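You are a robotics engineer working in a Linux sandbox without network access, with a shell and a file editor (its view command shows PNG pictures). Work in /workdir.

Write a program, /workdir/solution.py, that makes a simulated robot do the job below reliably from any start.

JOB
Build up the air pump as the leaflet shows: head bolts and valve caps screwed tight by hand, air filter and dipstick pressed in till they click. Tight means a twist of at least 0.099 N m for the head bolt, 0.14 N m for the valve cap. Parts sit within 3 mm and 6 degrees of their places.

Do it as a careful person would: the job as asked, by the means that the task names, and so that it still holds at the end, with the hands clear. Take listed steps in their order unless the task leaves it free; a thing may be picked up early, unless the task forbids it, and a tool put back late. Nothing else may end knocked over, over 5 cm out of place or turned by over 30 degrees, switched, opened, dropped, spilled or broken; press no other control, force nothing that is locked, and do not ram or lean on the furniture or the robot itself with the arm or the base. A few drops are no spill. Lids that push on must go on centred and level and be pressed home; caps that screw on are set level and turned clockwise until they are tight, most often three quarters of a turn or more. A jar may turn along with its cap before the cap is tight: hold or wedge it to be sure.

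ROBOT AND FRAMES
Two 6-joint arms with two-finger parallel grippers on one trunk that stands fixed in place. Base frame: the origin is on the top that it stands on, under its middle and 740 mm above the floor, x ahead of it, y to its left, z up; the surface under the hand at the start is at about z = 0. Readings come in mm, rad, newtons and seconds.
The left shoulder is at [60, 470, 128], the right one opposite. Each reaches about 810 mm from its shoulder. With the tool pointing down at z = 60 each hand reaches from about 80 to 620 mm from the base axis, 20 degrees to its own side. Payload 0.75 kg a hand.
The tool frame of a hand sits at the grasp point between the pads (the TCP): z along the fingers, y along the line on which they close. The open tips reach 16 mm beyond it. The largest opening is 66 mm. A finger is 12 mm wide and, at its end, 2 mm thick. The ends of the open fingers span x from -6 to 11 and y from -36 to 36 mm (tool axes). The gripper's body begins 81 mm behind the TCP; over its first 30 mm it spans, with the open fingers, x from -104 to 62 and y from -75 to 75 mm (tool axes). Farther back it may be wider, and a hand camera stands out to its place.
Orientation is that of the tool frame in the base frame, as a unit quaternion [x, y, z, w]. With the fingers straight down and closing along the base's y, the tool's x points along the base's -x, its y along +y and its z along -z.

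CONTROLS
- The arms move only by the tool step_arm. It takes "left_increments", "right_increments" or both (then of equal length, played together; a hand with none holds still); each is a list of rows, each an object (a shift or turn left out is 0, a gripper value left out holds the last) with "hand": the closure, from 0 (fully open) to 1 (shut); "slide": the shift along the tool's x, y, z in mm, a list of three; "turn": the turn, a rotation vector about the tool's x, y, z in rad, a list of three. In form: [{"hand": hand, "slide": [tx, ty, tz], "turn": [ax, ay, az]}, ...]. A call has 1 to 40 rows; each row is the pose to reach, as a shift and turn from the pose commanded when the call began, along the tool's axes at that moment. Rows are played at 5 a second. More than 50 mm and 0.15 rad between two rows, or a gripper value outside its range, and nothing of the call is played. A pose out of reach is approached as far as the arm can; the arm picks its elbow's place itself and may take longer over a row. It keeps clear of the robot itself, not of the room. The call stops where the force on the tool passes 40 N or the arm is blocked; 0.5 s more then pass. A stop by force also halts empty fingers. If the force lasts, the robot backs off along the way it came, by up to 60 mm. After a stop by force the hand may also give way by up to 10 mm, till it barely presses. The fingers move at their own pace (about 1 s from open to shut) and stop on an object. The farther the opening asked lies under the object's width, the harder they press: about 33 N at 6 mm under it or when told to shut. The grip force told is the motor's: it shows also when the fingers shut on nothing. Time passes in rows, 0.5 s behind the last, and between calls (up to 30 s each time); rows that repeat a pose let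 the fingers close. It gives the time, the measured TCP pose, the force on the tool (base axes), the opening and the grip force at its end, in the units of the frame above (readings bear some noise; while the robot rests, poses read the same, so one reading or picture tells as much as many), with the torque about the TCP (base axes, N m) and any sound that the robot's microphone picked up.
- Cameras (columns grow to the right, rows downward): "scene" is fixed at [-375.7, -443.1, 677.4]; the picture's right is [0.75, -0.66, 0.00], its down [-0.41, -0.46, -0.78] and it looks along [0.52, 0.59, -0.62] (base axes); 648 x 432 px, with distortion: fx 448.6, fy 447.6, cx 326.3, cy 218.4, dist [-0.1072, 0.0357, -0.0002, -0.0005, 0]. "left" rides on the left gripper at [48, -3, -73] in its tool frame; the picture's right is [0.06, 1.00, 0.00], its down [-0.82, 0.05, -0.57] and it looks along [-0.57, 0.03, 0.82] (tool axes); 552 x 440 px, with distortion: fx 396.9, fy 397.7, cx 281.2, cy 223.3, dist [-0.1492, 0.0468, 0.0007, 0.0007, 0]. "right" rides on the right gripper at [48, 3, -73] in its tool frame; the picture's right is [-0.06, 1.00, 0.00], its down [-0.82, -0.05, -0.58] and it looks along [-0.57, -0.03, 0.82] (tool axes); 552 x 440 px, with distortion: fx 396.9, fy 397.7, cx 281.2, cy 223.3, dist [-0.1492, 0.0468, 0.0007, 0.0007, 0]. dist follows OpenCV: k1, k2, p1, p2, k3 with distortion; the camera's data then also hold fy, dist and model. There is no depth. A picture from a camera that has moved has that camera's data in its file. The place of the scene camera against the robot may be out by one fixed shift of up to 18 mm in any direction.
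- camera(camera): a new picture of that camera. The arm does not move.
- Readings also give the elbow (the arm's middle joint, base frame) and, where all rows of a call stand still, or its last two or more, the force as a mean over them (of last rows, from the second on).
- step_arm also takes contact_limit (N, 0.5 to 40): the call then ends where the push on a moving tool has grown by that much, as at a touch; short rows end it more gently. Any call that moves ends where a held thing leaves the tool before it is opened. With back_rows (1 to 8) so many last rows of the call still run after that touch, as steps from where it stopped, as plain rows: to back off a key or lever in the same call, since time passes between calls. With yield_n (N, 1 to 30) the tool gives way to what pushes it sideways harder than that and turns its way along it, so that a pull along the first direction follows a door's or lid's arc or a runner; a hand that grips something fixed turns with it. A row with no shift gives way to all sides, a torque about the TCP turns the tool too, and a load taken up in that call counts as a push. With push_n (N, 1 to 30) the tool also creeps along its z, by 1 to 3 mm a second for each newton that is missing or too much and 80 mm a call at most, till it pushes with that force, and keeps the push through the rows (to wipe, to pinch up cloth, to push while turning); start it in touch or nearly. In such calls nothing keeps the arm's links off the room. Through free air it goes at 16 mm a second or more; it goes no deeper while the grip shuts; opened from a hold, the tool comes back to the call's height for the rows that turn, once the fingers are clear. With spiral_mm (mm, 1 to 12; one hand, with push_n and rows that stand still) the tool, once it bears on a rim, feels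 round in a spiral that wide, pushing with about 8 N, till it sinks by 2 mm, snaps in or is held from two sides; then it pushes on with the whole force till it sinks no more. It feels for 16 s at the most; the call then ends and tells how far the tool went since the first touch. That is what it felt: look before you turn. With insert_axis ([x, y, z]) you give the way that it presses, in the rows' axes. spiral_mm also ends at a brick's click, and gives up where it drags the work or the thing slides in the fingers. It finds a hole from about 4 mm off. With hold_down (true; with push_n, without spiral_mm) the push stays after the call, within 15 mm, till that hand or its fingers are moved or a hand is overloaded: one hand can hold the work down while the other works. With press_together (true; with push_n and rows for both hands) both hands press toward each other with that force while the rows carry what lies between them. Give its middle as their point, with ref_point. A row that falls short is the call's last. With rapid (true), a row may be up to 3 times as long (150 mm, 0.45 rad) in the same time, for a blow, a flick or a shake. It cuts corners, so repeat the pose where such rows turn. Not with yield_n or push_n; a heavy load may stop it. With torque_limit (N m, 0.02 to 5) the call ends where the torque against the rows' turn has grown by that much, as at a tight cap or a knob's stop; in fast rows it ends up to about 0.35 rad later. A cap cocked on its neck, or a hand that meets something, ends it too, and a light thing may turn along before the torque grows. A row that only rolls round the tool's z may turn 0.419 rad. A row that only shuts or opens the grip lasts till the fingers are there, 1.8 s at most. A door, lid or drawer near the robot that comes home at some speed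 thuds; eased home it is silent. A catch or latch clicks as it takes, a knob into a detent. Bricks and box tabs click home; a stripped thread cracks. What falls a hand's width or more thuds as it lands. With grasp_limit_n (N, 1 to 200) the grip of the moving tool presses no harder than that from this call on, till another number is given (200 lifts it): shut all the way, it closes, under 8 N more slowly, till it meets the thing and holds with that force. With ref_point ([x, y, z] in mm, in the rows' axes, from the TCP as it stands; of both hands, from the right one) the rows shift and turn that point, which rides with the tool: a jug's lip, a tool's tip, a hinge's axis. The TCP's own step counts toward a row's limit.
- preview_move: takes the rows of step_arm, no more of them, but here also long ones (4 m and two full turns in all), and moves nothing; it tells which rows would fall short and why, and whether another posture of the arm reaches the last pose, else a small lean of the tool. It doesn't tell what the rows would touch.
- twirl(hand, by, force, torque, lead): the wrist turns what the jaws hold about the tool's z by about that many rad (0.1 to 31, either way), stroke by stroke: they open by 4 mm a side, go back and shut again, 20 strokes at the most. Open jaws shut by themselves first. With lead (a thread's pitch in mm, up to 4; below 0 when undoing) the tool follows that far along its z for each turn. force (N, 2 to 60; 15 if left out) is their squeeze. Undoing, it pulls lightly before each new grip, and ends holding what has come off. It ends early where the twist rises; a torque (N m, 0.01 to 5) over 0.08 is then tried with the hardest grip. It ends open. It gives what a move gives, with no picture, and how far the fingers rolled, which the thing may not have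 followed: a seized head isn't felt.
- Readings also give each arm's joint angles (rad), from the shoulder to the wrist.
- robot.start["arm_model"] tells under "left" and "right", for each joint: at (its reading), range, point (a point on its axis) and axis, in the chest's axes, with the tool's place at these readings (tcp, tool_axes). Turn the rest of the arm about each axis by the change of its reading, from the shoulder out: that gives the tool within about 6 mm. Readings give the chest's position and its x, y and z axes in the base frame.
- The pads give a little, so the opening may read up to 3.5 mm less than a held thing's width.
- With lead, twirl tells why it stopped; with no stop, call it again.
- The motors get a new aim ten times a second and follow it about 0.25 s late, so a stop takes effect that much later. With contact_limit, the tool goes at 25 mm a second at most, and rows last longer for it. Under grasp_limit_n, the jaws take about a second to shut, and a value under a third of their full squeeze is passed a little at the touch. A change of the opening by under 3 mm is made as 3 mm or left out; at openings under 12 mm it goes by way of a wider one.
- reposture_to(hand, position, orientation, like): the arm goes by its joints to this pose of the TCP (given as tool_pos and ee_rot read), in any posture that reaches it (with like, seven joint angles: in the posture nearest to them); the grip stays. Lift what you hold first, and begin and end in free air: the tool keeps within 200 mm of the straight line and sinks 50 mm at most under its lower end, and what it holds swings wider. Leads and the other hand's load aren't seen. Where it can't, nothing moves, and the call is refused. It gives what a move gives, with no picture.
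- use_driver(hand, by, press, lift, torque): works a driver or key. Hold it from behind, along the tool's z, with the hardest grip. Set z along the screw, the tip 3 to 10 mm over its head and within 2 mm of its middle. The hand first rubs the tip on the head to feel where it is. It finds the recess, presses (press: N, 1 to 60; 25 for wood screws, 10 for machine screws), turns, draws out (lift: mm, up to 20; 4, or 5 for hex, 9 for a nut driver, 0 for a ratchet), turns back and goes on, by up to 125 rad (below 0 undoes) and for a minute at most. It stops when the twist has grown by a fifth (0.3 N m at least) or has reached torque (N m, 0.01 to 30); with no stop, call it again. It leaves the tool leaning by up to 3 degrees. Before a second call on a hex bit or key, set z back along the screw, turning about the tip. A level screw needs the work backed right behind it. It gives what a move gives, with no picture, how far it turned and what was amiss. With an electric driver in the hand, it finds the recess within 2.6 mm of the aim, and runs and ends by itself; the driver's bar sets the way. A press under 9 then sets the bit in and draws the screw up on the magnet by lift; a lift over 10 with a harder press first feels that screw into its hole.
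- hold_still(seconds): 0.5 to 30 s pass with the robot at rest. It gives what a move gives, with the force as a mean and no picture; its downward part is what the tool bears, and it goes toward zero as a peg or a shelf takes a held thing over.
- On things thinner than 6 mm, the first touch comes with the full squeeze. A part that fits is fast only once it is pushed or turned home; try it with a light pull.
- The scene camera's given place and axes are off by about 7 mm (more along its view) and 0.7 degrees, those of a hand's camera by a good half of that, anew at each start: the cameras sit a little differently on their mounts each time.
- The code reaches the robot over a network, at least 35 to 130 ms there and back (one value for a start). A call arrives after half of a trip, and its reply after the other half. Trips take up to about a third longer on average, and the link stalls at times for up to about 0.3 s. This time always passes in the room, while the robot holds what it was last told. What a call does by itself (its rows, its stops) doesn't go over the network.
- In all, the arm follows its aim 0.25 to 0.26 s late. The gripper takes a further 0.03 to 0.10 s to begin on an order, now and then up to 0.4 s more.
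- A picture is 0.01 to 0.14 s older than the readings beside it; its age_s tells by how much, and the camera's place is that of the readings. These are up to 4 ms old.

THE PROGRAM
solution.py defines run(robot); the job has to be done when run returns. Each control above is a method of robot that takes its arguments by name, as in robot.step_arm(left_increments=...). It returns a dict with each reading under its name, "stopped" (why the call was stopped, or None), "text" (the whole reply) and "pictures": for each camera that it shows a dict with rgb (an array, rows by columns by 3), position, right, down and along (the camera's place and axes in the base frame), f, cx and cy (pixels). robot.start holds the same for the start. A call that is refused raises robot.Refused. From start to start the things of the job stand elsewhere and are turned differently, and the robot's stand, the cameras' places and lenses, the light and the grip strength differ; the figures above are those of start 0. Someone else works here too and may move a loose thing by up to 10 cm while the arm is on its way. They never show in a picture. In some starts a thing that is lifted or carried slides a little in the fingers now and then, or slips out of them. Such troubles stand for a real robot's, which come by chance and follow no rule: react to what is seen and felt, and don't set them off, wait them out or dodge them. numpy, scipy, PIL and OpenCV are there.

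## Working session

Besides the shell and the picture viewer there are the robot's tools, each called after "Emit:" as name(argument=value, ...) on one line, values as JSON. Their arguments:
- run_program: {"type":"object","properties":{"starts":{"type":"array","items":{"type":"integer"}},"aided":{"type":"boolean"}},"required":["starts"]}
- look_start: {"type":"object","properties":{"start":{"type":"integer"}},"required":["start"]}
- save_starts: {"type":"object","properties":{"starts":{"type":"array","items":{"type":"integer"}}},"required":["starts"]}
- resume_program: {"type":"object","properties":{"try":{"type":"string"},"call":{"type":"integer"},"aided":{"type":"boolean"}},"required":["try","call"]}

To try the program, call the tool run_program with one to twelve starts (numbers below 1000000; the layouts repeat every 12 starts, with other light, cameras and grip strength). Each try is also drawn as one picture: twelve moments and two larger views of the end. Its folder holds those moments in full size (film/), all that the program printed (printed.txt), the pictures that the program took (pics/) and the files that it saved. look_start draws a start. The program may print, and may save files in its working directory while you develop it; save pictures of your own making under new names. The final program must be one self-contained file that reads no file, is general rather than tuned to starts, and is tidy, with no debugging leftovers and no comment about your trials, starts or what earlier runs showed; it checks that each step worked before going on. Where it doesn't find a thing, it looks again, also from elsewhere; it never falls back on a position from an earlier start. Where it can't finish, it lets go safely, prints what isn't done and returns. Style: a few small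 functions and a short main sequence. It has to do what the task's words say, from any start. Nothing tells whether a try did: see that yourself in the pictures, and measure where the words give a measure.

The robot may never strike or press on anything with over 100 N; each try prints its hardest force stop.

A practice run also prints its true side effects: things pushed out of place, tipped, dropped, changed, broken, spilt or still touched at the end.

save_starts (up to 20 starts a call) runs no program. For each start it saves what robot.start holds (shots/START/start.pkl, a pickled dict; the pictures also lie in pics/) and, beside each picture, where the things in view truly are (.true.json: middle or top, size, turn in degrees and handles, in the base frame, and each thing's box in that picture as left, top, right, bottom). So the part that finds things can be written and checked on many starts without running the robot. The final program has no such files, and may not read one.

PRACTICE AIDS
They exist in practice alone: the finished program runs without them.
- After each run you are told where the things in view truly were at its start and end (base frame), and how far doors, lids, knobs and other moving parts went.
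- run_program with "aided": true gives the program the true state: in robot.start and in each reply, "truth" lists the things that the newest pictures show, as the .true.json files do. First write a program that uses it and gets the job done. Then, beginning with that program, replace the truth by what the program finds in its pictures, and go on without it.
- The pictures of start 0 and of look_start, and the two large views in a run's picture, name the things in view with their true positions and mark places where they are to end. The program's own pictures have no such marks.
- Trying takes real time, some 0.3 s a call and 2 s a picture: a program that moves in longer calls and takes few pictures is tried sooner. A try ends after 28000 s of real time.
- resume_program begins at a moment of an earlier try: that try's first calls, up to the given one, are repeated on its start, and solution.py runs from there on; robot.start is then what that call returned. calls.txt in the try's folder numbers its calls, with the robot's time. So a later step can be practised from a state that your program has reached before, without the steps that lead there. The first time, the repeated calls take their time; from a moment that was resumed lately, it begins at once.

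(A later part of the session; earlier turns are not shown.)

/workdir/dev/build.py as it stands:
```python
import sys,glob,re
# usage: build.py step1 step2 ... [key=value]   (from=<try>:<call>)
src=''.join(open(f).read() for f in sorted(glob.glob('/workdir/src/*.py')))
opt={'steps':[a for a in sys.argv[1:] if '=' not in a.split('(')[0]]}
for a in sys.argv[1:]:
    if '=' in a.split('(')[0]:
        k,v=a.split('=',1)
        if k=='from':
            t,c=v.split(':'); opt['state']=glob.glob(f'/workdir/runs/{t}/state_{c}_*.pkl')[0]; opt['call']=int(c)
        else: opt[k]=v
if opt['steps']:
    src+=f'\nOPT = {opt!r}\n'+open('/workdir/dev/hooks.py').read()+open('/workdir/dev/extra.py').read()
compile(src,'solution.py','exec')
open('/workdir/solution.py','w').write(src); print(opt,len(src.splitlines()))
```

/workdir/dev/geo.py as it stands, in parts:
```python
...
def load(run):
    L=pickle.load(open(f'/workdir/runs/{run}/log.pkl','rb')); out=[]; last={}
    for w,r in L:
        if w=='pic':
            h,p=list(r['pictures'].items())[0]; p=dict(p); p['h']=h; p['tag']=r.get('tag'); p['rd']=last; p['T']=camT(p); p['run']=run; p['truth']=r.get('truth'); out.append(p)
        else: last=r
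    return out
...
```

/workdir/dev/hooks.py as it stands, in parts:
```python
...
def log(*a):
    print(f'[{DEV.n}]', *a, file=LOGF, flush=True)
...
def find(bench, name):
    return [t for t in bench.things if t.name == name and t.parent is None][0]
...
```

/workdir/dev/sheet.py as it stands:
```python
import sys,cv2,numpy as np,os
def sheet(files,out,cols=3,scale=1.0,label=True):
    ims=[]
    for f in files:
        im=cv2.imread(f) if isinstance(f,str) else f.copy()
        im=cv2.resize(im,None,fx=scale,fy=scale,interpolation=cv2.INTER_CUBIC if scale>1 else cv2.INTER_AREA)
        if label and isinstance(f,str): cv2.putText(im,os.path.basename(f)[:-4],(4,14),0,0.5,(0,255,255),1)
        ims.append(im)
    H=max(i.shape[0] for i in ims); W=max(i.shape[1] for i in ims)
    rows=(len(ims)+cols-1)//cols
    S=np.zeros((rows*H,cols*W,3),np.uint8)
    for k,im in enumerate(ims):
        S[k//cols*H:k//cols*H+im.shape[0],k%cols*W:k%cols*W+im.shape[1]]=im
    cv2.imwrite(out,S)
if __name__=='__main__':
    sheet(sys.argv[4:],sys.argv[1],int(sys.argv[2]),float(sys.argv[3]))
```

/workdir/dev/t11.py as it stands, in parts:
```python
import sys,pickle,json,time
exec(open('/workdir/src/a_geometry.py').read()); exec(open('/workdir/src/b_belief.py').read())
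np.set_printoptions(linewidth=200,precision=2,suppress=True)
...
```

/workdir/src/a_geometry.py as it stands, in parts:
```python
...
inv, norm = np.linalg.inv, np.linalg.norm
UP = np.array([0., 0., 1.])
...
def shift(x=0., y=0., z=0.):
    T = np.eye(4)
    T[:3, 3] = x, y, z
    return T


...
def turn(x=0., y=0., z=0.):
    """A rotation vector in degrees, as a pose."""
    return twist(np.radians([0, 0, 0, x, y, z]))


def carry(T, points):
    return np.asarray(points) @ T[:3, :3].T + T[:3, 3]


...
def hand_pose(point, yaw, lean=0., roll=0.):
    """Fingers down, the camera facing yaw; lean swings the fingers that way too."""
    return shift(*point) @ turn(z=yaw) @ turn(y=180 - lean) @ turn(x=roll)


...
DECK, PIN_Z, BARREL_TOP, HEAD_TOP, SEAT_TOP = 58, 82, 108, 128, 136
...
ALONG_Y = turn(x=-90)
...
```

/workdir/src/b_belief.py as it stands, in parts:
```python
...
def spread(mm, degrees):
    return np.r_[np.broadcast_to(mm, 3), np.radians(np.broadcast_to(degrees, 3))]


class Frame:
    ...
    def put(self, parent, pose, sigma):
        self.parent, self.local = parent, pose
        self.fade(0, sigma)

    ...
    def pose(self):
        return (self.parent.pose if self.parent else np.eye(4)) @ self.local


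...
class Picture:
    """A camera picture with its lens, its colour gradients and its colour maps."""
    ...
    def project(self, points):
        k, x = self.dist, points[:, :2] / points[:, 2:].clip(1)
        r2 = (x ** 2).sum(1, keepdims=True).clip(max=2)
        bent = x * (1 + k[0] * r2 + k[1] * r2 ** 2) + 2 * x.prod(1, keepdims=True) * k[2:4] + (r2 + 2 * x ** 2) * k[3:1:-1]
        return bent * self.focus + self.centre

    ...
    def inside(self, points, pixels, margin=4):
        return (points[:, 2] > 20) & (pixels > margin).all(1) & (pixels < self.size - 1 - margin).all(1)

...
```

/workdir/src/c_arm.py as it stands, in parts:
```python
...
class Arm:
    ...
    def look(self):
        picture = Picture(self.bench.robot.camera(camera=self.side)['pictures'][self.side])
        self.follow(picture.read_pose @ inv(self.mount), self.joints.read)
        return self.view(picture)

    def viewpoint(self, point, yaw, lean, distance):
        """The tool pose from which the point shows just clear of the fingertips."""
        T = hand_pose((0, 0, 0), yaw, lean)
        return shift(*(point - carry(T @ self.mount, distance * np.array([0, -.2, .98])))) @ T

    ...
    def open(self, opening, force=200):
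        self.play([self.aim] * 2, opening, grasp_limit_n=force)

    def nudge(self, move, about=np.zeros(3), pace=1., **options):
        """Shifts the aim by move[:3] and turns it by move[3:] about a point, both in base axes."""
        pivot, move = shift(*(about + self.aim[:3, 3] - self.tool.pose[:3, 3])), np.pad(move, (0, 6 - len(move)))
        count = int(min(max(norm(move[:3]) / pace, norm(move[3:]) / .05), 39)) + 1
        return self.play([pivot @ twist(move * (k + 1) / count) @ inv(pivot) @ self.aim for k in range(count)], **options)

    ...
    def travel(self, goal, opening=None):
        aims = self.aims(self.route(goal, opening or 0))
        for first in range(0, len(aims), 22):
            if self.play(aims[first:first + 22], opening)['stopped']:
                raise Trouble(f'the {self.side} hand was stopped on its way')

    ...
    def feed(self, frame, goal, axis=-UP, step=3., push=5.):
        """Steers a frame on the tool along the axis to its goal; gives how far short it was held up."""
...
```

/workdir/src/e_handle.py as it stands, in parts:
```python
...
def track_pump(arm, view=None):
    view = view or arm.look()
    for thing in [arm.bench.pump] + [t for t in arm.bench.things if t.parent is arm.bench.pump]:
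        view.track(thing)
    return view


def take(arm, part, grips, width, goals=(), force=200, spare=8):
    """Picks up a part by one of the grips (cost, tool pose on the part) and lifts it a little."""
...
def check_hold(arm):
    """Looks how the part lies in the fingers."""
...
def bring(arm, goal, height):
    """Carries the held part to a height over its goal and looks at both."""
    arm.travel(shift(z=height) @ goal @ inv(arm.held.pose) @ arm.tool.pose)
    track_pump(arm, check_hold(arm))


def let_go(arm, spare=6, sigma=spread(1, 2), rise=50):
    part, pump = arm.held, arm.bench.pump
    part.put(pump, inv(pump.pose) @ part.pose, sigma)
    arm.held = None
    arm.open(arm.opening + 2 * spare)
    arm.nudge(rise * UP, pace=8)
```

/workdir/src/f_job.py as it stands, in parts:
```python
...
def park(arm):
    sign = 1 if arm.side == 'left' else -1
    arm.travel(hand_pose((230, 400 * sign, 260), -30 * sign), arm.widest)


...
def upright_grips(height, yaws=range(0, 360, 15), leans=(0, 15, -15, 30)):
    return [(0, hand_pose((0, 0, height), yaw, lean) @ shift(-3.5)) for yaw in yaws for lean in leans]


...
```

Emit:
run_program(starts=[0], aided=true)

```text
start 0: the program ran to its end; ended at 152 s after 104 calls; force stops 0; side effects: none; picture: runs/008_start0/film.png
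truly, at the start (base frame, mm): piston middle [0.0, 104.0, 17.0], turned -96.0 degrees; piston pin middle [25.0, -100.0, 21.0], turned 1.0 degrees; cylinder barrel middle [24.0, 270.0, 28.0], turned -77.0 degrees; cylinder head middle [148.0, 226.0, 14.0], turned -98.0 degrees; brass valve middle [27.0, -173.0, 7.0], turned -67.0 degrees; valve spring middle [75.0, -56.0, 8.0], turned -68.0 degrees; brass valve middle [103.0, -141.0, 7.0], turned -115.0 degrees; valve spring middle [48.0, -248.0, 8.0], turned -115.0 degrees; head bolt middle [210.0, -131.0, 57.0], turned -90.0 degrees; head bolt middle [210.0, -167.0, 57.0], turned -90.0 degrees; head bolt middle [210.0, -203.0, 57.0], turned -90.0 degrees; head bolt middle [210.0, -239.0, 57.0], turned -90.0 degrees; valve cap middle [244.0, -33.0, 11.0], turned -55.0 degrees; valve cap middle [120.0, -198.0, 11.0], turned -68.0 degrees; air filter middle [220.0, 336.0, 50.0], turned -90.0 degrees; dipstick middle [220.0, 274.0, 26.0], turned -90.0 degrees
truly, at the end (base frame, mm): piston middle [154.0, 50.0, 82.0], turned -90.0 degrees; piston pin middle [25.0, -100.0, 21.0], turned 1.0 degrees; cylinder barrel middle [24.0, 270.0, 28.0], turned -77.0 degrees; cylinder head middle [148.0, 226.0, 14.0], turned -98.0 degrees; brass valve middle [27.0, -173.0, 7.0], turned -67.0 degrees; valve spring middle [75.0, -56.0, 8.0], turned -68.0 degrees; brass valve middle [103.0, -141.0, 7.0], turned -115.0 degrees; valve spring middle [48.0, -248.0, 8.0], turned -115.0 degrees; head bolt middle [210.0, -131.0, 57.0], turned -90.0 degrees; head bolt middle [210.0, -167.0, 57.0], turned -90.0 degrees; head bolt middle [210.0, -203.0, 57.0], turned -90.0 degrees; head bolt middle [210.0, -239.0, 57.0], turned -90.0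 degrees; valve cap middle [244.0, -33.0, 11.0], turned -55.0 degrees; valve cap middle [120.0, -198.0, 11.0], turned -68.0 degrees; air filter middle [220.0, 336.0, 50.0], turned -90.0 degrees; dipstick middle [220.0, 274.0, 26.0], turned -90.0 degrees
checkpoint dev_setup 56
checkpoint fit_piston 104
```

```bash
cd /workdir; cat runs/008_start0/log.txt | cut -c1-190 | sed -n '1,200p' | awk 'NR<8 || NR>22'; tail -3 runs/008_start0/calls.txt; ls runs/008_start0 runs/008_start0/ov
```

```text
[0]   track None 0.96 moved [-7.76 -2.07  5.52] at [311.60 279.60 340.90] r[   0.00 -179.54   -0.54]
[0]   track None 0.93 moved [-11.10  -0.42   8.23] at [288.10 -15.40 243.40] r[   0.36 -179.42    1.44]
[0] === step dev_setup
[1] r 19 tcp [  73.80 -448.60  263.20] z [0.49 0.84] yaw 30.0 lag [-0.80  0.60 -0.20] F [3.00 1.80 1.70] w 65.9 0.2
[2] l 9 tcp [ 73.00 351.00 263.50] z [-0.06 -0.22] yaw -29.8 lag [-0.00  1.00 -0.50] F [ 1.60 -0.80  2.80] w 65.9 0.0
[4] r 22 tcp [ -5.60  -5.10 157.50] z [-8.62 -3.10] yaw 19.4 lag [-2.40  2.59 -1.18] F [-1.50 -8.50 -2.70] w 65.9 0.1
[5] r 1 tcp [ -6.00  -1.90 158.00] z [-8.65 -2.97] yaw 19.3 lag [-2.39  1.48 -2.20] F [-1.30 -8.40 -3.40] w 65.9 0.1
[30] l 17 tcp [  5.53   5.42 147.64] z [7.31 8.19] yaw -136.5 lag [-1.15  0.96  7.88] F [ 1.60 -6.40  1.60] w 65.9 0.1
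[31]   track crankcase 0.77 moved [ 0.31 -0.02  0.14] at [154.46  49.00  -0.00] r[-0.00 -0.01 -0.10]
[33] l 15 tcp [ 33.97   5.07 137.29] z [-9.51 -0.20] yaw -176.9 lag [-0.26 -1.77  1.57] F [-1.60  5.40 -1.10] w 65.9 0.1
[34]   track crankcase 0.77 moved [0.14 0.31 0.17] at [154.06  49.09   0.00] r[ 0.00 -0.01 -0.02]
[36] l 22 tcp [ -5.46  32.43 122.33] z [  2.64 -13.36] yaw -80.8 lag [-2.05 -0.23  5.91] F [ 1.00 -3.80  0.30] w 65.9 0.1
[37] l 3 tcp [ -7.80  33.19 122.16] z [  3.42 -13.18] yaw -77.2 lag [-1.21 -0.02  5.67] F [ 1.70 -5.50 -1.10] w 65.9 0.0
[38]   track crankcase 0.77 moved [ 0.14 -0.82  0.28] at [153.74  49.25  -0.00] r[ 0.00 -0.01  0.03]
[40] l 20 tcp [ -7.83   2.52 153.15] z [-8.87  3.59] yaw -17.8 lag [ 0.07 -1.83  2.28] F [-1.50  5.30 -1.20] w 65.9 0.2
[41]   track crankcase 0.83 moved [ 0.20 -0.51  0.09] at [153.55  49.17  -0.00] r[ 0.00 -0.01  0.07]
[43] l 15 tcp [-29.47 -12.32 137.25] z [9.37 4.09] yaw 22.6 lag [-1.22 -2.16  1.65] F [ 0.70  5.30 -0.70] w 65.9 0.0
[44]   track crankcase 0.81 moved [ 0.47  0.08 -0.04] at [153.67  49.05  -0.00] r[-0.00 -0.01  0.06]
[46] l 22 tcp [ -3.49  -5.05 127.03] z [-4.83 10.59] yaw -63.0 lag [-0.40 -1.19  1.09] F [-1.90  5.40 -1.10] w 65.9 0.1
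[47] l 7 tcp [  1.11  -4.03 124.41] z [-2.92 14.69] yaw -77.0 lag [-0.92 -1.26  1.72] F [-0.50  5.40 -1.10] w 65.9 0.0
[48]   track crankcase 0.84 moved [ 0.09 -0.03  0.03] at [153.72  49.00  -0.00] r[-0.00 -0.01  0.05]
[49] l 7 tcp [ 30.66  57.70 206.79] z [-0.01 20.82] yaw -89.9 lag [ 1.33  1.92 10.38] F [ 0.20 -1.40 -1.60] w 65.9 0.1
[51] l 9 tcp [-136.46   58.72  207.40] z [ 0.76 21.06] yaw -90.0 lag [-1.53  0.96  9.72] F [ 0.20  0.40 -1.50] w 65.9 0.1
[53] l 8 tcp [-136.25  208.48  214.52] z [ 0.95 20.15] yaw -90.3 lag [-1.61  1.28  2.58] F [ 0.00 -3.40  1.70] w 65.9 0.1
[55] l 9 tcp [ 30.29 211.85 216.13] z [ 0.07 20.03] yaw -90.2 lag [ 1.80 -2.26  1.03] F [-2.00  2.90 -1.40] w 65.9 0.2
[56] left [-0.53 -0.35 -0.04  3.08 -0.11 -0.96] [2.49 1.99 0.22] [1.28 3.01 8.95]
[56] right [ 0.01 -0.16 -0.34  2.38 -1.23 -0.70] [-0.07 -2.33  0.02] [ 1.52  4.45 13.06]
[56] === checkpoint dev_setup 72s cpu 6
[56] === step fit_piston
[59] l 15 tcp [-148.84   55.43  108.93] z [0.75 0.63] yaw -51.4 lag [-2.67 -2.94  2.95] F [ 0.20  2.60 -0.70] w 65.9 0.2
[60]   track piston 0.71 moved [-0.39  0.17 -0.02] at [-154.02   55.24    0.03] r[ 0.00  0.01 -7.03]
[61] l 4 tcp [-148.91   50.86   68.17] z [ 0.90 -0.03] yaw -51.9 lag [-2.98  1.76 -1.27] F [ 0.30 -0.30  1.20] w 65.9 0.0
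[62]   track piston 0.68 moved [-0.04 -0.12 -0.14] at [-154.06   55.16    0.03] r[ 0.00  0.02 -6.23]
[63] l 2 tcp [-149.72   51.00   67.84] z [0.70 0.04] yaw -51.9 lag [-2.18  1.66 -0.77] F [-0.60 -0.50  0.80] w 52.1 0.0
[64] l 4 tcp [-149.70   52.65   65.36] z [0.50 0.14] yaw -51.7 lag [-3.47  0.82 -1.27] F [-0.40 -0.70  2.30] w 52.1 0.1
[65] l 4 tcp [-151.30   52.57   61.82] z [ 0.07 -0.29] yaw -51.5 lag [-3.06  0.68 -0.67] F [-1.10 -0.70  0.80] w 52.1 0.1
[66] l 4 tcp [-151.57   51.65   59.43] z [ 0.08 -0.29] yaw -51.5 lag [-3.10  1.50 -1.27] F [0.50 0.10 2.40] w 52.1 0.1
[67] l 4 tcp [-151.57   52.35   56.70] z [0.23 0.04] yaw -51.1 lag [-3.27  1.27 -1.57] F [0.10 0.60 1.60] w 52.1 0.0
[68] l 4 tcp [-151.84   52.70   53.33] z [0.09 0.24] yaw -51.1 lag [-3.14  0.91 -1.17] F [-0.70 -0.70  1.90] w 52.1 0.0
[69] l 4 tcp [-151.90   52.25   50.55] z [-0.05  0.17] yaw -51.1 lag [-3.05  1.15 -1.37] F [-0.20 -0.40  2.00] w 52.1 0.1
[70] l 4 tcp [-152.13   52.14   47.44] z [0.02 0.03] yaw -50.9 lag [-2.73  1.36 -1.27] F [-0.20 -0.80  1.20] w 52.1 0.0
[71] l 4 tcp [-151.66   52.41   44.63] z [ 0.05 -0.24] yaw -51.2 lag [-2.96  1.24 -1.47] F [ 0.40 -0.80  2.80] w 52.1 0.0
[72] l 4 tcp [-152.02   52.60   41.32] z [ 0.11 -0.13] yaw -51.2 lag [-2.69  1.05 -1.17] F [-0.40 -1.00  1.60] w 52.1 0.0
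[73] l 4 tcp [-152.27   52.33   38.36] z [-0.13 -0.15] yaw -51.4 lag [-2.29  1.15 -1.17] F [-1.10 -1.60  1.60] w 52.1 0.1
[74] l 4 tcp [-151.83   52.39   35.55] z [-0.11 -0.15] yaw -51.2 lag [-2.44  1.11 -1.37] F [ 0.10 -1.00  1.60] w 52.1 0.0
[75] l 2 tcp [-151.94   53.21   32.72] z [0.09 0.27] yaw -51.2 lag [-2.36  0.33 -0.29] F [-0.20 -0.20  0.60] w 52.1 0.0
[76]   track piston 0.70 moved [ 0.24  0.38 -0.11] at [-153.99   55.18    0.02] r[ 0.00  0.01 -6.13]
[77] l 2 tcp [-152.41   53.08   32.35] z [-0.13  0.39] yaw -51.3 lag [-2.06  0.03  0.21] F [-0.30 -1.40  3.80] w 34.8 33.4
[78] l 7 piston [-152.84   60.43   19.26] z [-0.39 -1.43] yaw -6.1 lag [-3.46 -4.17 10.91] F [-0.70 -0.10 -4.20] w 34.8 33.1
[79]   track piston 0.66 moved [0.08 0.07 0.03] at [ 2.42  0.06 32.32] r[ 69.94 165.41   0.58]
[80] l 15 piston [ -0.74   1.80 136.21] z [-0.44 -0.66] yaw -0.1 lag [ 0.76 -1.35  2.10] F [-0.90  5.10 -2.60] w 34.8 32.8
[81]   track piston 0.68 moved [-0.01 -0.06 -0.14] at [ 2.38  0.01 32.46] r[ 70.09 165.38   0.70]
[81]   track crankcase 0.81 moved [-0.23 -0.21 -0.04] at [153.93  48.98   0.01] r[-0.00 -0.01  0.01]
[82] l 3 piston [  0.31  -0.59 110.90] z [-0.50 -0.13] yaw 0.1 lag [-0.22  0.82 -2.56] F [ 0.20 -0.10  0.40] w 34.8 32.6
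[83]   track piston 0.68 moved [-0.03  0.02  0.00] at [ 2.42  0.01 32.45] r[ 70.27 165.35   0.67]
[83]   track crankcase 0.81 moved [ 0.16 -0.16 -0.03] at [153.95  48.96   0.01] r[-0.00 -0.01  0.01]
[84] l 4 piston [ -0.01   0.12 105.85] z [-0.36 -0.23] yaw 0.2 lag [ 0.09  0.68 -0.46] F [ 0.60 -1.00  1.00] w 34.8 33.1
[85] l 4 piston [  0.72   0.17 103.28] z [-0.18 -0.05] yaw 0.1 lag [-0.73  0.49 -0.87] F [0.40 0.20 1.00] w 34.8 33.0
[86] l 4 piston [  0.76  -0.30 100.88] z [-0.20  0.20] yaw 0.3 lag [-1.25  0.72 -1.47] F [ 0.30 -1.10  1.50] w 34.8 33.4
[87] l 4 piston [-0.05 -0.32 98.53] z [ 0.03 -0.12] yaw -0.2 lag [-1.08  1.06 -2.07] F [-0.30 -0.10  1.10] w 34.8 33.4
[88] l 4 piston [-0.33  0.56 95.22] z [ 0.02 -0.12] yaw -0.3 lag [-0.89  0.42 -1.77] F [-0.20 -0.90  1.70] w 34.8 33.3
[89] l 4 piston [-0.30 -0.21 92.72] z [-0.00  0.12] yaw 0.1 lag [-0.82  0.74 -2.27] F [ 0.50 -1.00  0.90] w 34.8 33.2
[90] l 4 piston [-0.31  0.65 89.02] z [ 0.05 -0.03] yaw 0.2 lag [-0.78  0.05 -1.57] F [ 0.80 -1.00  1.40] w 34.8 32.8
[91] l 4 piston [ 0.05  0.05 87.01] z [-0.02  0.12] yaw 0.2 lag [-1.04  0.20 -2.57] F [-0.60  0.00  0.20] w 34.8 32.9
[92] l 4 piston [-0.02 -0.16 84.01] z [-0.02  0.12] yaw 0.2 lag [-1.11  0.35 -2.57] F [1.10 0.00 1.10] w 34.8 33.2
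[93] l 4 piston [ 0.01 -0.08 80.61] z [-0.03  0.12] yaw 0.2 lag [-1.23  0.33 -2.17] F [-0.40  0.00  1.10] w 34.8 32.5
[94] l 4 piston [-0.06 -0.09 77.71] z [-0.04  0.12] yaw 0.1 lag [-1.26  0.37 -2.28] F [0.00 0.00 1.10] w 34.8 33.0
[95] l 4 piston [ 0.01 -0.30 74.63] z [0.06 0.08] yaw 0.1 lag [-1.45  0.61 -2.18] F [-0.10 -0.30  1.70] w 34.8 32.7
[96] l 4 piston [-0.06 -0.02 71.32] z [0.05 0.08] yaw 0.2 lag [-1.51  0.49 -1.88] F [ 0.50 -1.20  1.70] w 34.8 32.7
[97] l 4 piston [ 0.87  0.09 68.68] z [-0.14 -0.09] yaw 0.1 lag [-2.43  0.50 -2.28] F [1.20 0.40 1.40] w 34.8 32.8
[98] l 4 piston [ 0.20  0.08 64.88] z [-0.15 -0.10] yaw 0.1 lag [-2.35  0.49 -1.48] F [-0.50 -1.70  5.90] w 34.8 32.9
[99] l 3 piston [ 0.19  0.01 64.89] z [-0.11  0.01] yaw 0.1 lag [-2.57  0.49 -4.17] F [ 0.80  2.10 12.00] w 34.8 32.5
[100] l 3 piston [ 0.09 -0.12 64.93] z [0.08 0.18] yaw 0.2 lag [-2.79  0.51 -6.86] F [-0.20  2.60 13.00] w 34.8 32.7
[100] short 2.532999663928436
[101]   track piston 0.68 moved [ 0.04 -0.03  0.03] at [ 2.37  0.02 32.42] r[ 70.32 165.23   0.73]
[101]   track crankcase 0.77 moved [ 0.22 -0.37  0.16] at [154.02  48.91   0.00] r[-0.00 -0.01  0.01]
[102] l 2 tcp [ 0.88 -2.08 93.22] z [-0.36  0.56] yaw -46.2 lag [-1.99  0.81 -2.86] F [ 0.60 -1.00  2.30] w 46.7 0.1
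[103] l 7 tcp [ -0.41   0.37 127.62] z [-0.78  2.14] yaw -46.6 lag [-0.99 -1.59 12.74] F [ 0.50 -0.80 -3.50] w 46.7 0.1
[104]   track crankcase 0.75 moved [-0.32 -0.02 -0.04] at [154.02  48.92   0.00] r[-0.00 -0.01  0.01]
[104]   track piston 0.70 moved [-0.16  0.10  0.19] at [-0.65 -0.30 65.09] r[0.07 0.10 0.67]
[104] === checkpoint fit_piston 132s cpu 9
102 150.1 s step_arm
103 152.1 s step_arm
104 152.2 s camera
runs/008_start0:
calls.txt
film
film.png
log.txt
ov
pics
printed.txt
solution.py
state_104_fit_piston.pkl
state_56_dev_setup.pkl

runs/008_start0/ov:
0000.jpg
0006.jpg
0009.jpg
0012.jpg
0015.jpg
0028.jpg
0031.jpg
0034.jpg
0038.jpg
0041.jpg
0044.jpg
0048.jpg
0060.jpg
0062.jpg
0076.jpg
0079.jpg
0081.jpg
0083.jpg
0101.jpg
0104.jpg
```

```bash
cd /workdir; python dev/sheet.py v/s.png 3 0.48 runs/008_start0/ov/{0060,0076,0081,0083,0101,0104}.jpg
```

```text
(no output)
```

View /workdir/v/s.png

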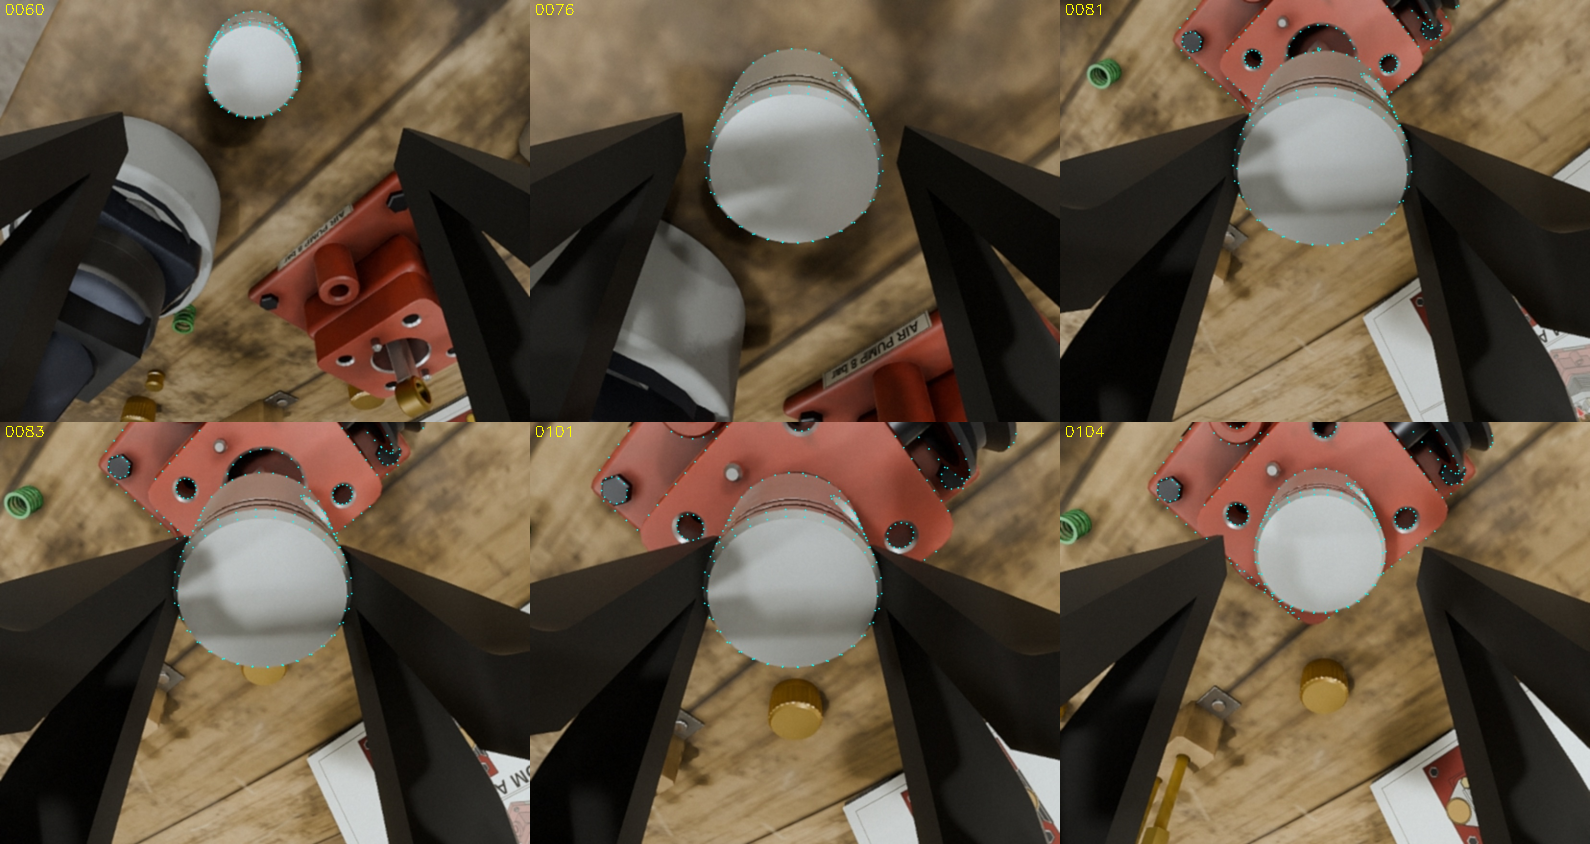

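```bash
cd /workdir; cat >> src/f_job.py <<'E'


def fit_pin(bench):
    arm, pin, pump = bench.right, bench.find('piston pin'), bench.pump
    piston = next(t for t in bench.things if t.name == 'piston')
    park(bench.left)
    for yaw, lean in ((60, 20), (90, 35)):
        arm.travel(arm.viewpoint(carry(pump.pose, (0, -10, PIN_Z)), yaw, lean, 150), arm.widest)
        track_pump(arm)
    corner = shift(1.3, 0, -16)
    grips = [(abs(lean - 30) / 5, inv(ALONG_Y) @ hand_pose((0, -6, -2.5), 90, lean) @ corner) for lean in (20, 25, 30, 35)]
    goal = pump.pose @ shift(z=PIN_Z - .4) @ ALONG_Y
    take(arm, pin, grips, 9.8, [goal @ shift(z=-30)])
    arm.nudge(30 * UP, pace=5)
    check_hold(arm)
    bring(arm, goal @ shift(z=-70), 0)
    axis = goal[:3, 2]
    arm.feed(pin, pump.pose @ shift(0, -42, PIN_Z - .4) @ ALONG_Y, axis)
    track_pump(arm, check_hold(arm))
    short = arm.feed(pin, pump.pose @ shift(0, -13, PIN_Z - .4) @ ALONG_Y, axis, step=1.5)
    log('short', short)
    track_pump(arm, check_hold(arm))
    let_go(arm, away=-30 * axis)
    track_pump(arm)


def push_pin(bench):
    arm, pump = bench.right, bench.pump
    pin = next(t for t in bench.things if t.name == 'piston pin')
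    axis = pump.pose[:3, 1]
    push = lambda y: pump.pose @ hand_pose((0, y, PIN_Z - 2), 90, 45) @ shift(1.3, 0, -16)
    arm.travel(push(-55))
    track_pump(arm)
    arm.open(0, 10)
    short = arm.feed(arm.tool, push(-15), axis, step=2, push=8)
    log('short', short)
    arm.look()
    arm.nudge(-30 * axis, pace=3)
    pin.put(pump, shift(z=PIN_Z - .4) @ ALONG_Y, spread((.2, .2, 3), .1))
    arm.travel(arm.viewpoint(carry(pump.pose, (0, -10, PIN_Z)), 70, 30, 130), arm.widest)
    track_pump(arm)


def stack(bench, name, height, top, yaws):
    arm, part = bench.left, bench.find(name)
    park(bench.right)
    goals = [bench.pump.pose @ shift(z=height) @ turn(z=a) for a in (0, 180)]
    goal = take(arm, part, upright_grips(top, yaws), 58, goals)
    arm.nudge(30 * UP, pace=5)
    check_hold(arm)
    bring(arm, goal, 90)
    bring(arm, goal, 65 if name == 'barrel' else 30)
    short = arm.feed(part, shift(z=-3) @ goal)
    log('short', short)
    track_pump(arm, check_hold(arm))
    let_go(arm)
    track_pump(arm)
E
python - <<'E'
s=open('/workdir/src/e_handle.py').read()
s=s.replace("sigma=spread(1, 2), rise=50):","sigma=spread(1, 2), away=50 * UP):").replace("arm.nudge(rise * UP, pace=8)","arm.nudge(away, pace=8)")
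open('/workdir/src/e_handle.py','w').write(s)
E
python dev/build.py fit_pin push_pin "stack(bench,'barrel',DECK,46,(0,90,180,270))" "stack(bench,'head',BARREL_TOP,19,(90,270))" from=008_start0:104
```

```text
{'steps': ['fit_pin', 'push_pin', "stack(bench,'barrel',DECK,46,(0,90,180,270))", "stack(bench,'head',BARREL_TOP,19,(90,270))"], 'state': '/workdir/runs/008_start0/state_104_fit_piston.pkl', 'call': 104} 1005
```

Emit:
resume_program(try="008_start0", call=104, aided=true)

```text
start 0: the program ran to its end; ended at 191 s after 27 calls; force stops 0; side effects: none; picture: runs/009_start0/film.png
truly, at the start (base frame, mm): piston middle [0.0, 104.0, 17.0], turned -96.0 degrees; piston pin middle [25.0, -100.0, 21.0], turned 1.0 degrees; cylinder barrel middle [24.0, 270.0, 28.0], turned -77.0 degrees; cylinder head middle [148.0, 226.0, 14.0], turned -98.0 degrees; brass valve middle [27.0, -173.0, 7.0], turned -67.0 degrees; valve spring middle [75.0, -56.0, 8.0], turned -68.0 degrees; brass valve middle [103.0, -141.0, 7.0], turned -115.0 degrees; valve spring middle [48.0, -248.0, 8.0], turned -115.0 degrees; head bolt middle [210.0, -131.0, 57.0], turned -90.0 degrees; head bolt middle [210.0, -167.0, 57.0], turned -90.0 degrees; head bolt middle [210.0, -203.0, 57.0], turned -90.0 degrees; head bolt middle [210.0, -239.0, 57.0], turned -90.0 degrees; valve cap middle [244.0, -33.0, 11.0], turned -55.0 degrees; valve cap middle [120.0, -198.0, 11.0], turned -68.0 degrees; air filter middle [220.0, 336.0, 50.0], turned -90.0 degrees; dipstick middle [220.0, 274.0, 26.0], turned -90.0 degrees
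truly, at the end (base frame, mm): piston middle [154.0, 50.0, 82.0], turned -90.0 degrees; piston pin middle [25.0, -100.0, 21.0], turned 1.0 degrees; cylinder barrel middle [24.0, 270.0, 28.0], turned -77.0 degrees; cylinder head middle [148.0, 226.0, 14.0], turned -98.0 degrees; brass valve middle [27.0, -173.0, 7.0], turned -67.0 degrees; valve spring middle [75.0, -56.0, 8.0], turned -68.0 degrees; brass valve middle [103.0, -141.0, 7.0], turned -115.0 degrees; valve spring middle [48.0, -248.0, 8.0], turned -115.0 degrees; head bolt middle [210.0, -131.0, 57.0], turned -90.0 degrees; head bolt middle [210.0, -167.0, 57.0], turned -90.0 degrees; head bolt middle [210.0, -203.0, 57.0], turned -90.0 degrees; head bolt middle [210.0, -239.0, 57.0], turned -90.0 degrees; valve cap middle [244.0, -33.0, 11.0], turned -55.0 degrees; valve cap middle [120.0, -198.0, 11.0], turned -68.0 degrees; air filter middle [220.0, 336.0, 50.0], turned -90.0 degrees; dipstick middle [220.0, 274.0, 26.0], turned -90.0 degrees
Traceback (most recent call last):
  File "solution.py", line 1002, in run
    eval(step + ('(bench)' if '(' not in step else ''))
    ~~~~^^^^^^^^^^^^^^^^^^^^^^^^^^^^^^^^^^^^^^^^^^^^^^^
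  File "<string>", line 1, in <module>
  File "solution.py", line 843, in fit_pin
    take(arm, pin, grips, 9.8, [goal @ shift(z=-30)])
    ~~~~^^^^^^^^^^^^^^^^^^^^^^^^^^^^^^^^^^^^^^^^^^^^^
  File "solution.py", line 764, in take
    raise Trouble(f'the fingers missed the {part.name}')
<run_path>.Trouble: the fingers missed the piston pin
```

```bash
cd /workdir; cut -c1-170 runs/009_start0/log.txt | head -34; python dev/sheet.py v/s.png 3 0.48 runs/009_start0/ov/*.jpg
```

```text
[104] === step fit_pin
[105] l 19 tcp [ 75.86 350.62 259.75] z [-0.51  0.18] yaw -30.2 lag [0.25 0.46 3.25] F [-0.80  0.00 -2.40] w 65.7 0.1
[106] r 22 tcp [-16.76 -42.50 142.81] z [10.16 16.62] yaw 59.8 lag [-1.54  4.14 -1.55] F [-0.70 -4.50 -0.10] w 65.9 0.1
[107]   track crankcase 0.78 moved [-0.12  0.45  0.05] at [154.13  48.95   0.00] r[-0.00 -0.01  0.05]
[107]   track piston 0.73 moved [ 0.02 -0.07  0.10] at [-0.63 -0.34 65.14] r[0.01 0.08 0.47]
[108] r 12 tcp [ -3.65 -56.21 126.56] z [ 0.17 32.32] yaw -269.8 lag [ 1.75 -0.88  4.07] F [2.30 5.60 0.20] w 65.9 0.1
[109]   track crankcase 0.76 moved [-0.26  0.19 -0.20] at [154.31  49.05   0.00] r[ 0.00 -0.01  0.12]
[109]   track piston 0.62 moved [ 0.12 -0.02  0.01] at [-0.58 -0.32 65.16] r[0.02 0.03 0.36]
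[112] r 9 tcp [-127.86 -159.72  108.95] z [ 0.78 19.72] yaw 89.7 lag [-2.00 -1.77  2.09] F [ 0.20  3.90 -1.10] w 65.9 0.0
[113]   track piston pin 0.88 moved [ 0.30 -3.02 -0.25] at [-129.56 -151.61   20.87] r[-90.06   0.14  -0.12]
[114] r 4 tcp [-127.96 -162.83   70.57] z [ 0.81 20.22] yaw 89.8 lag [-1.80 -1.63 -4.61] F [0.10 0.00 2.40] w 65.9 0.0
[115]   track piston pin 0.70 moved [0.16 0.35 0.00] at [-129.45 -151.35   20.88] r[-90.35  -0.11   0.14]
[116] r 2 tcp [-128.80 -163.31   69.88] z [ 0.62 20.06] yaw 90.0 lag [-1.00 -1.23 -3.91] F [-1.10  0.00  2.00] w 26.0 0.0
[117] r 4 tcp [-129.15 -163.66   66.47] z [ 0.53 19.84] yaw -269.9 lag [-0.97 -1.23 -3.51] F [0.20 0.00 1.90] w 26.0 0.1
[118] r 4 tcp [-129.24 -164.39   63.61] z [ 0.24 19.86] yaw -269.8 lag [-0.92 -0.62 -3.61] F [-0.30  0.50  2.60] w 26.0 0.0
[119] r 4 tcp [-129.63 -165.87   59.07] z [-0.04 18.94] yaw -270.0 lag [-0.62  1.23 -2.11] F [-0.40 -1.50  1.20] w 26.0 0.1
[120] r 4 tcp [-128.72 -165.01   55.58] z [-0.09 18.88] yaw -270.0 lag [-1.29  1.57 -1.61] F [-0.10 -2.90  1.30] w 26.0 0.2
[121] r 4 tcp [-129.16 -161.61   55.78] z [-0.24 19.81] yaw -269.8 lag [-1.10 -1.21 -4.71] F [-0.80  0.40  2.40] w 26.0 0.1
[122] r 4 tcp [-129.03 -162.86   51.33] z [-0.24 19.35] yaw -269.7 lag [-1.35 -1.33 -3.31] F [-0.40 -0.60  1.60] w 26.0 0.0
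[123] r 4 tcp [-128.80 -162.66   49.52] z [-0.12 19.42] yaw -269.9 lag [-1.77 -2.20 -4.51] F [-0.70  0.10  2.40] w 26.0 0.1
[124] r 4 tcp [-127.98 -163.26   46.56] z [ 0.13 19.34] yaw -270.0 lag [-2.94 -2.38 -4.61] F [0.30 1.70 3.00] w 26.0 0.0
[125] r 4 tcp [-129.04 -163.86   43.34] z [ 0.14 19.33] yaw 90.0 lag [-2.70 -2.21 -4.41] F [-0.20  1.20  1.90] w 26.0 0.1
[126] r 4 tcp [-129.32 -163.66   40.31] z [ 0.24 19.24] yaw 89.9 lag [-2.62 -2.48 -4.41] F [0.60 0.50 2.20] w 26.0 0.1
[127] r 4 tcp [-130.32 -164.40   36.63] z [ 0.02 19.26] yaw -269.6 lag [-1.57 -1.87 -3.71] F [-0.60  1.70  2.00] w 26.0 0.1
[128] r 4 tcp [-129.70 -164.02   34.36] z [-0.20 19.19] yaw -269.5 lag [-1.53 -1.91 -4.41] F [ 0.10 -0.10  1.00] w 26.0 0.0
[129] r 2 tcp [-129.05 -164.43   32.34] z [-0.01 19.42] yaw 90.0 lag [-1.96 -1.48 -3.92] F [-0.40  0.90  2.70] w 26.0 0.0
[130]   track piston pin 0.66 moved [ 0.22 -0.06  0.56] at [-129.38 -151.43   21.27] r[-90.69  -0.05   0.08]
[131] r 2 tcp [-128.97 -164.62   31.69] z [-0.09 19.36] yaw -269.9 lag [-2.16 -1.28 -3.42] F [-0.90 -1.80  7.20] w 17.9 33.1
[131] Traceback (most recent call last):
  File "solution.py", line 1002, in run
    eval(step + ('(bench)' if '(' not in step else ''))
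    ~~~~^^^^^^^^^^^^^^^^^^^^^^^^^^^^^^^^^^^^^^^^^^^^^^^
  File "<string>", line 1, in <module>
  File "solution.py", line 843, in fit_pin
```

View /workdir/v/s.png

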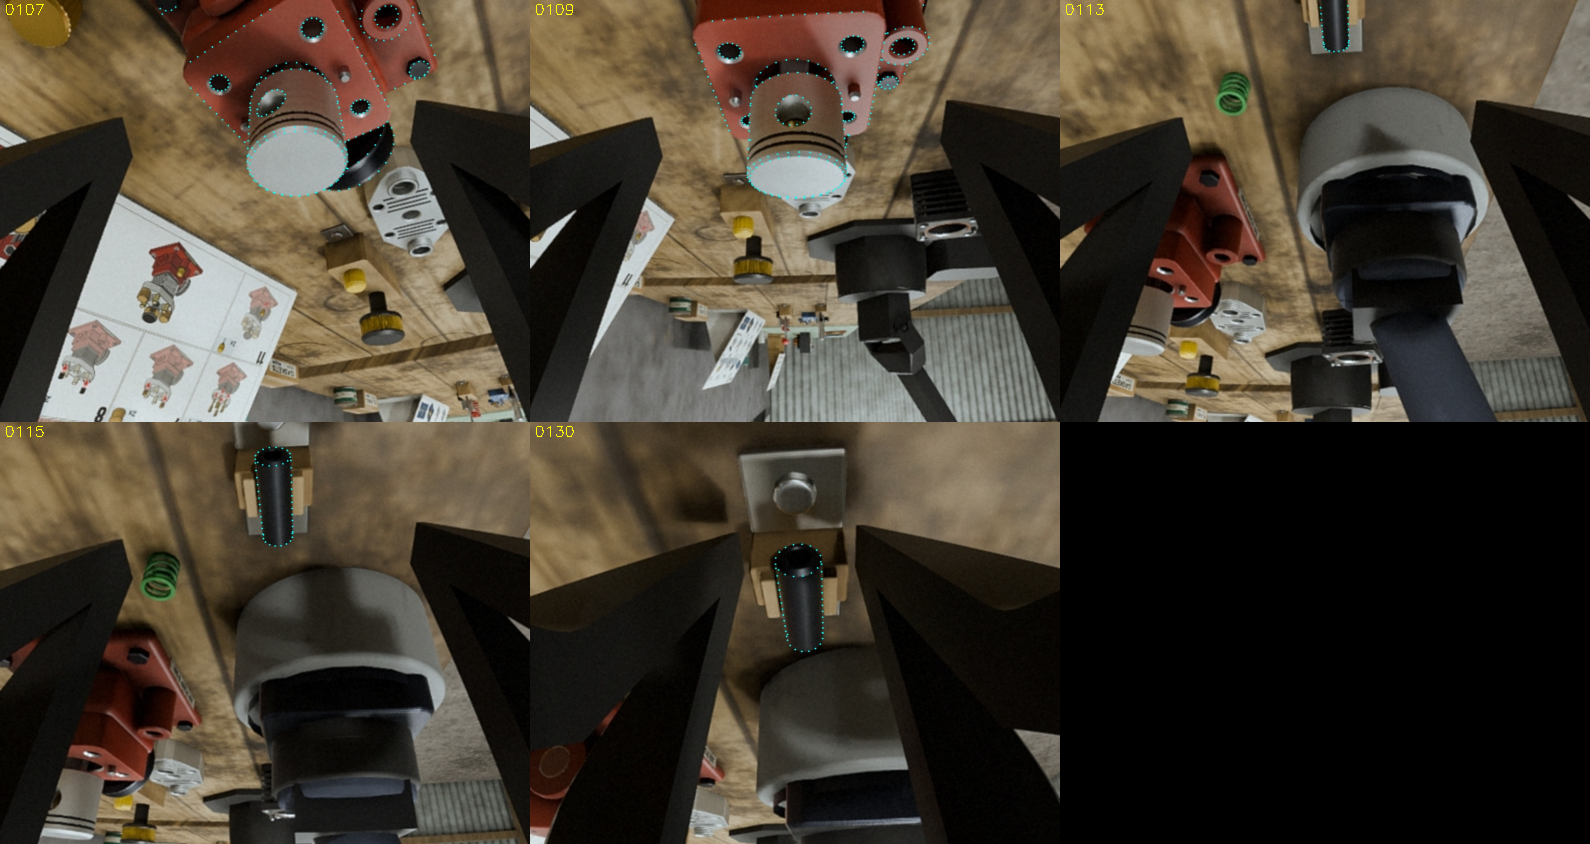

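```bash
cd /workdir; ls runs/009_start0/pics | tr '\n' ' '; python - <<'E'
import sys; sys.path.insert(0,'dev')
from sheet import sheet
import cv2,glob,json,numpy as np
exec(open('src/a_geometry.py').read()); exec(open('src/b_belief.py').read())
ims=[]
for f in sorted(glob.glob('runs/004_start0/pics/*_right.png')+glob.glob('runs/008_start0/pics/*t.png')+glob.glob('runs/009_start0/pics/*t.png')):
    d=json.load(open(f[:-4]+'.json')); d['rgb']=cv2.imread(f); p=Picture(d)
    P=carry(inv(p.read_pose),[[25,-100,16]]); uv=p.project(P)
    if p.inside(P,uv,20)[0] and (P[0,2]<260) and (uv[0,1]<140 or abs(uv[0,0]-276)<110):
        r=int(36*400/P[0,2]); u,v=uv[0].astype(int); im=cv2.copyMakeBorder(d['rgb'],r,r,r,r,0)[v:v+2*r,u:u+2*r]
        im=cv2.resize(im,(380,380),interpolation=cv2.INTER_CUBIC); cv2.putText(im,f[5:8]+f[-14:-4],(4,14),0,.5,(0,255,255)); ims.append(im)
sheet(ims[:12],'v/s.png',4)
E
```

```text
126_left.json 126_left.png 130_right.json 130_right.png 133_right.json 133_right.png 137_right.json 137_right.png 139_right.json 139_right.png 156_right.json 156_right.png 
```

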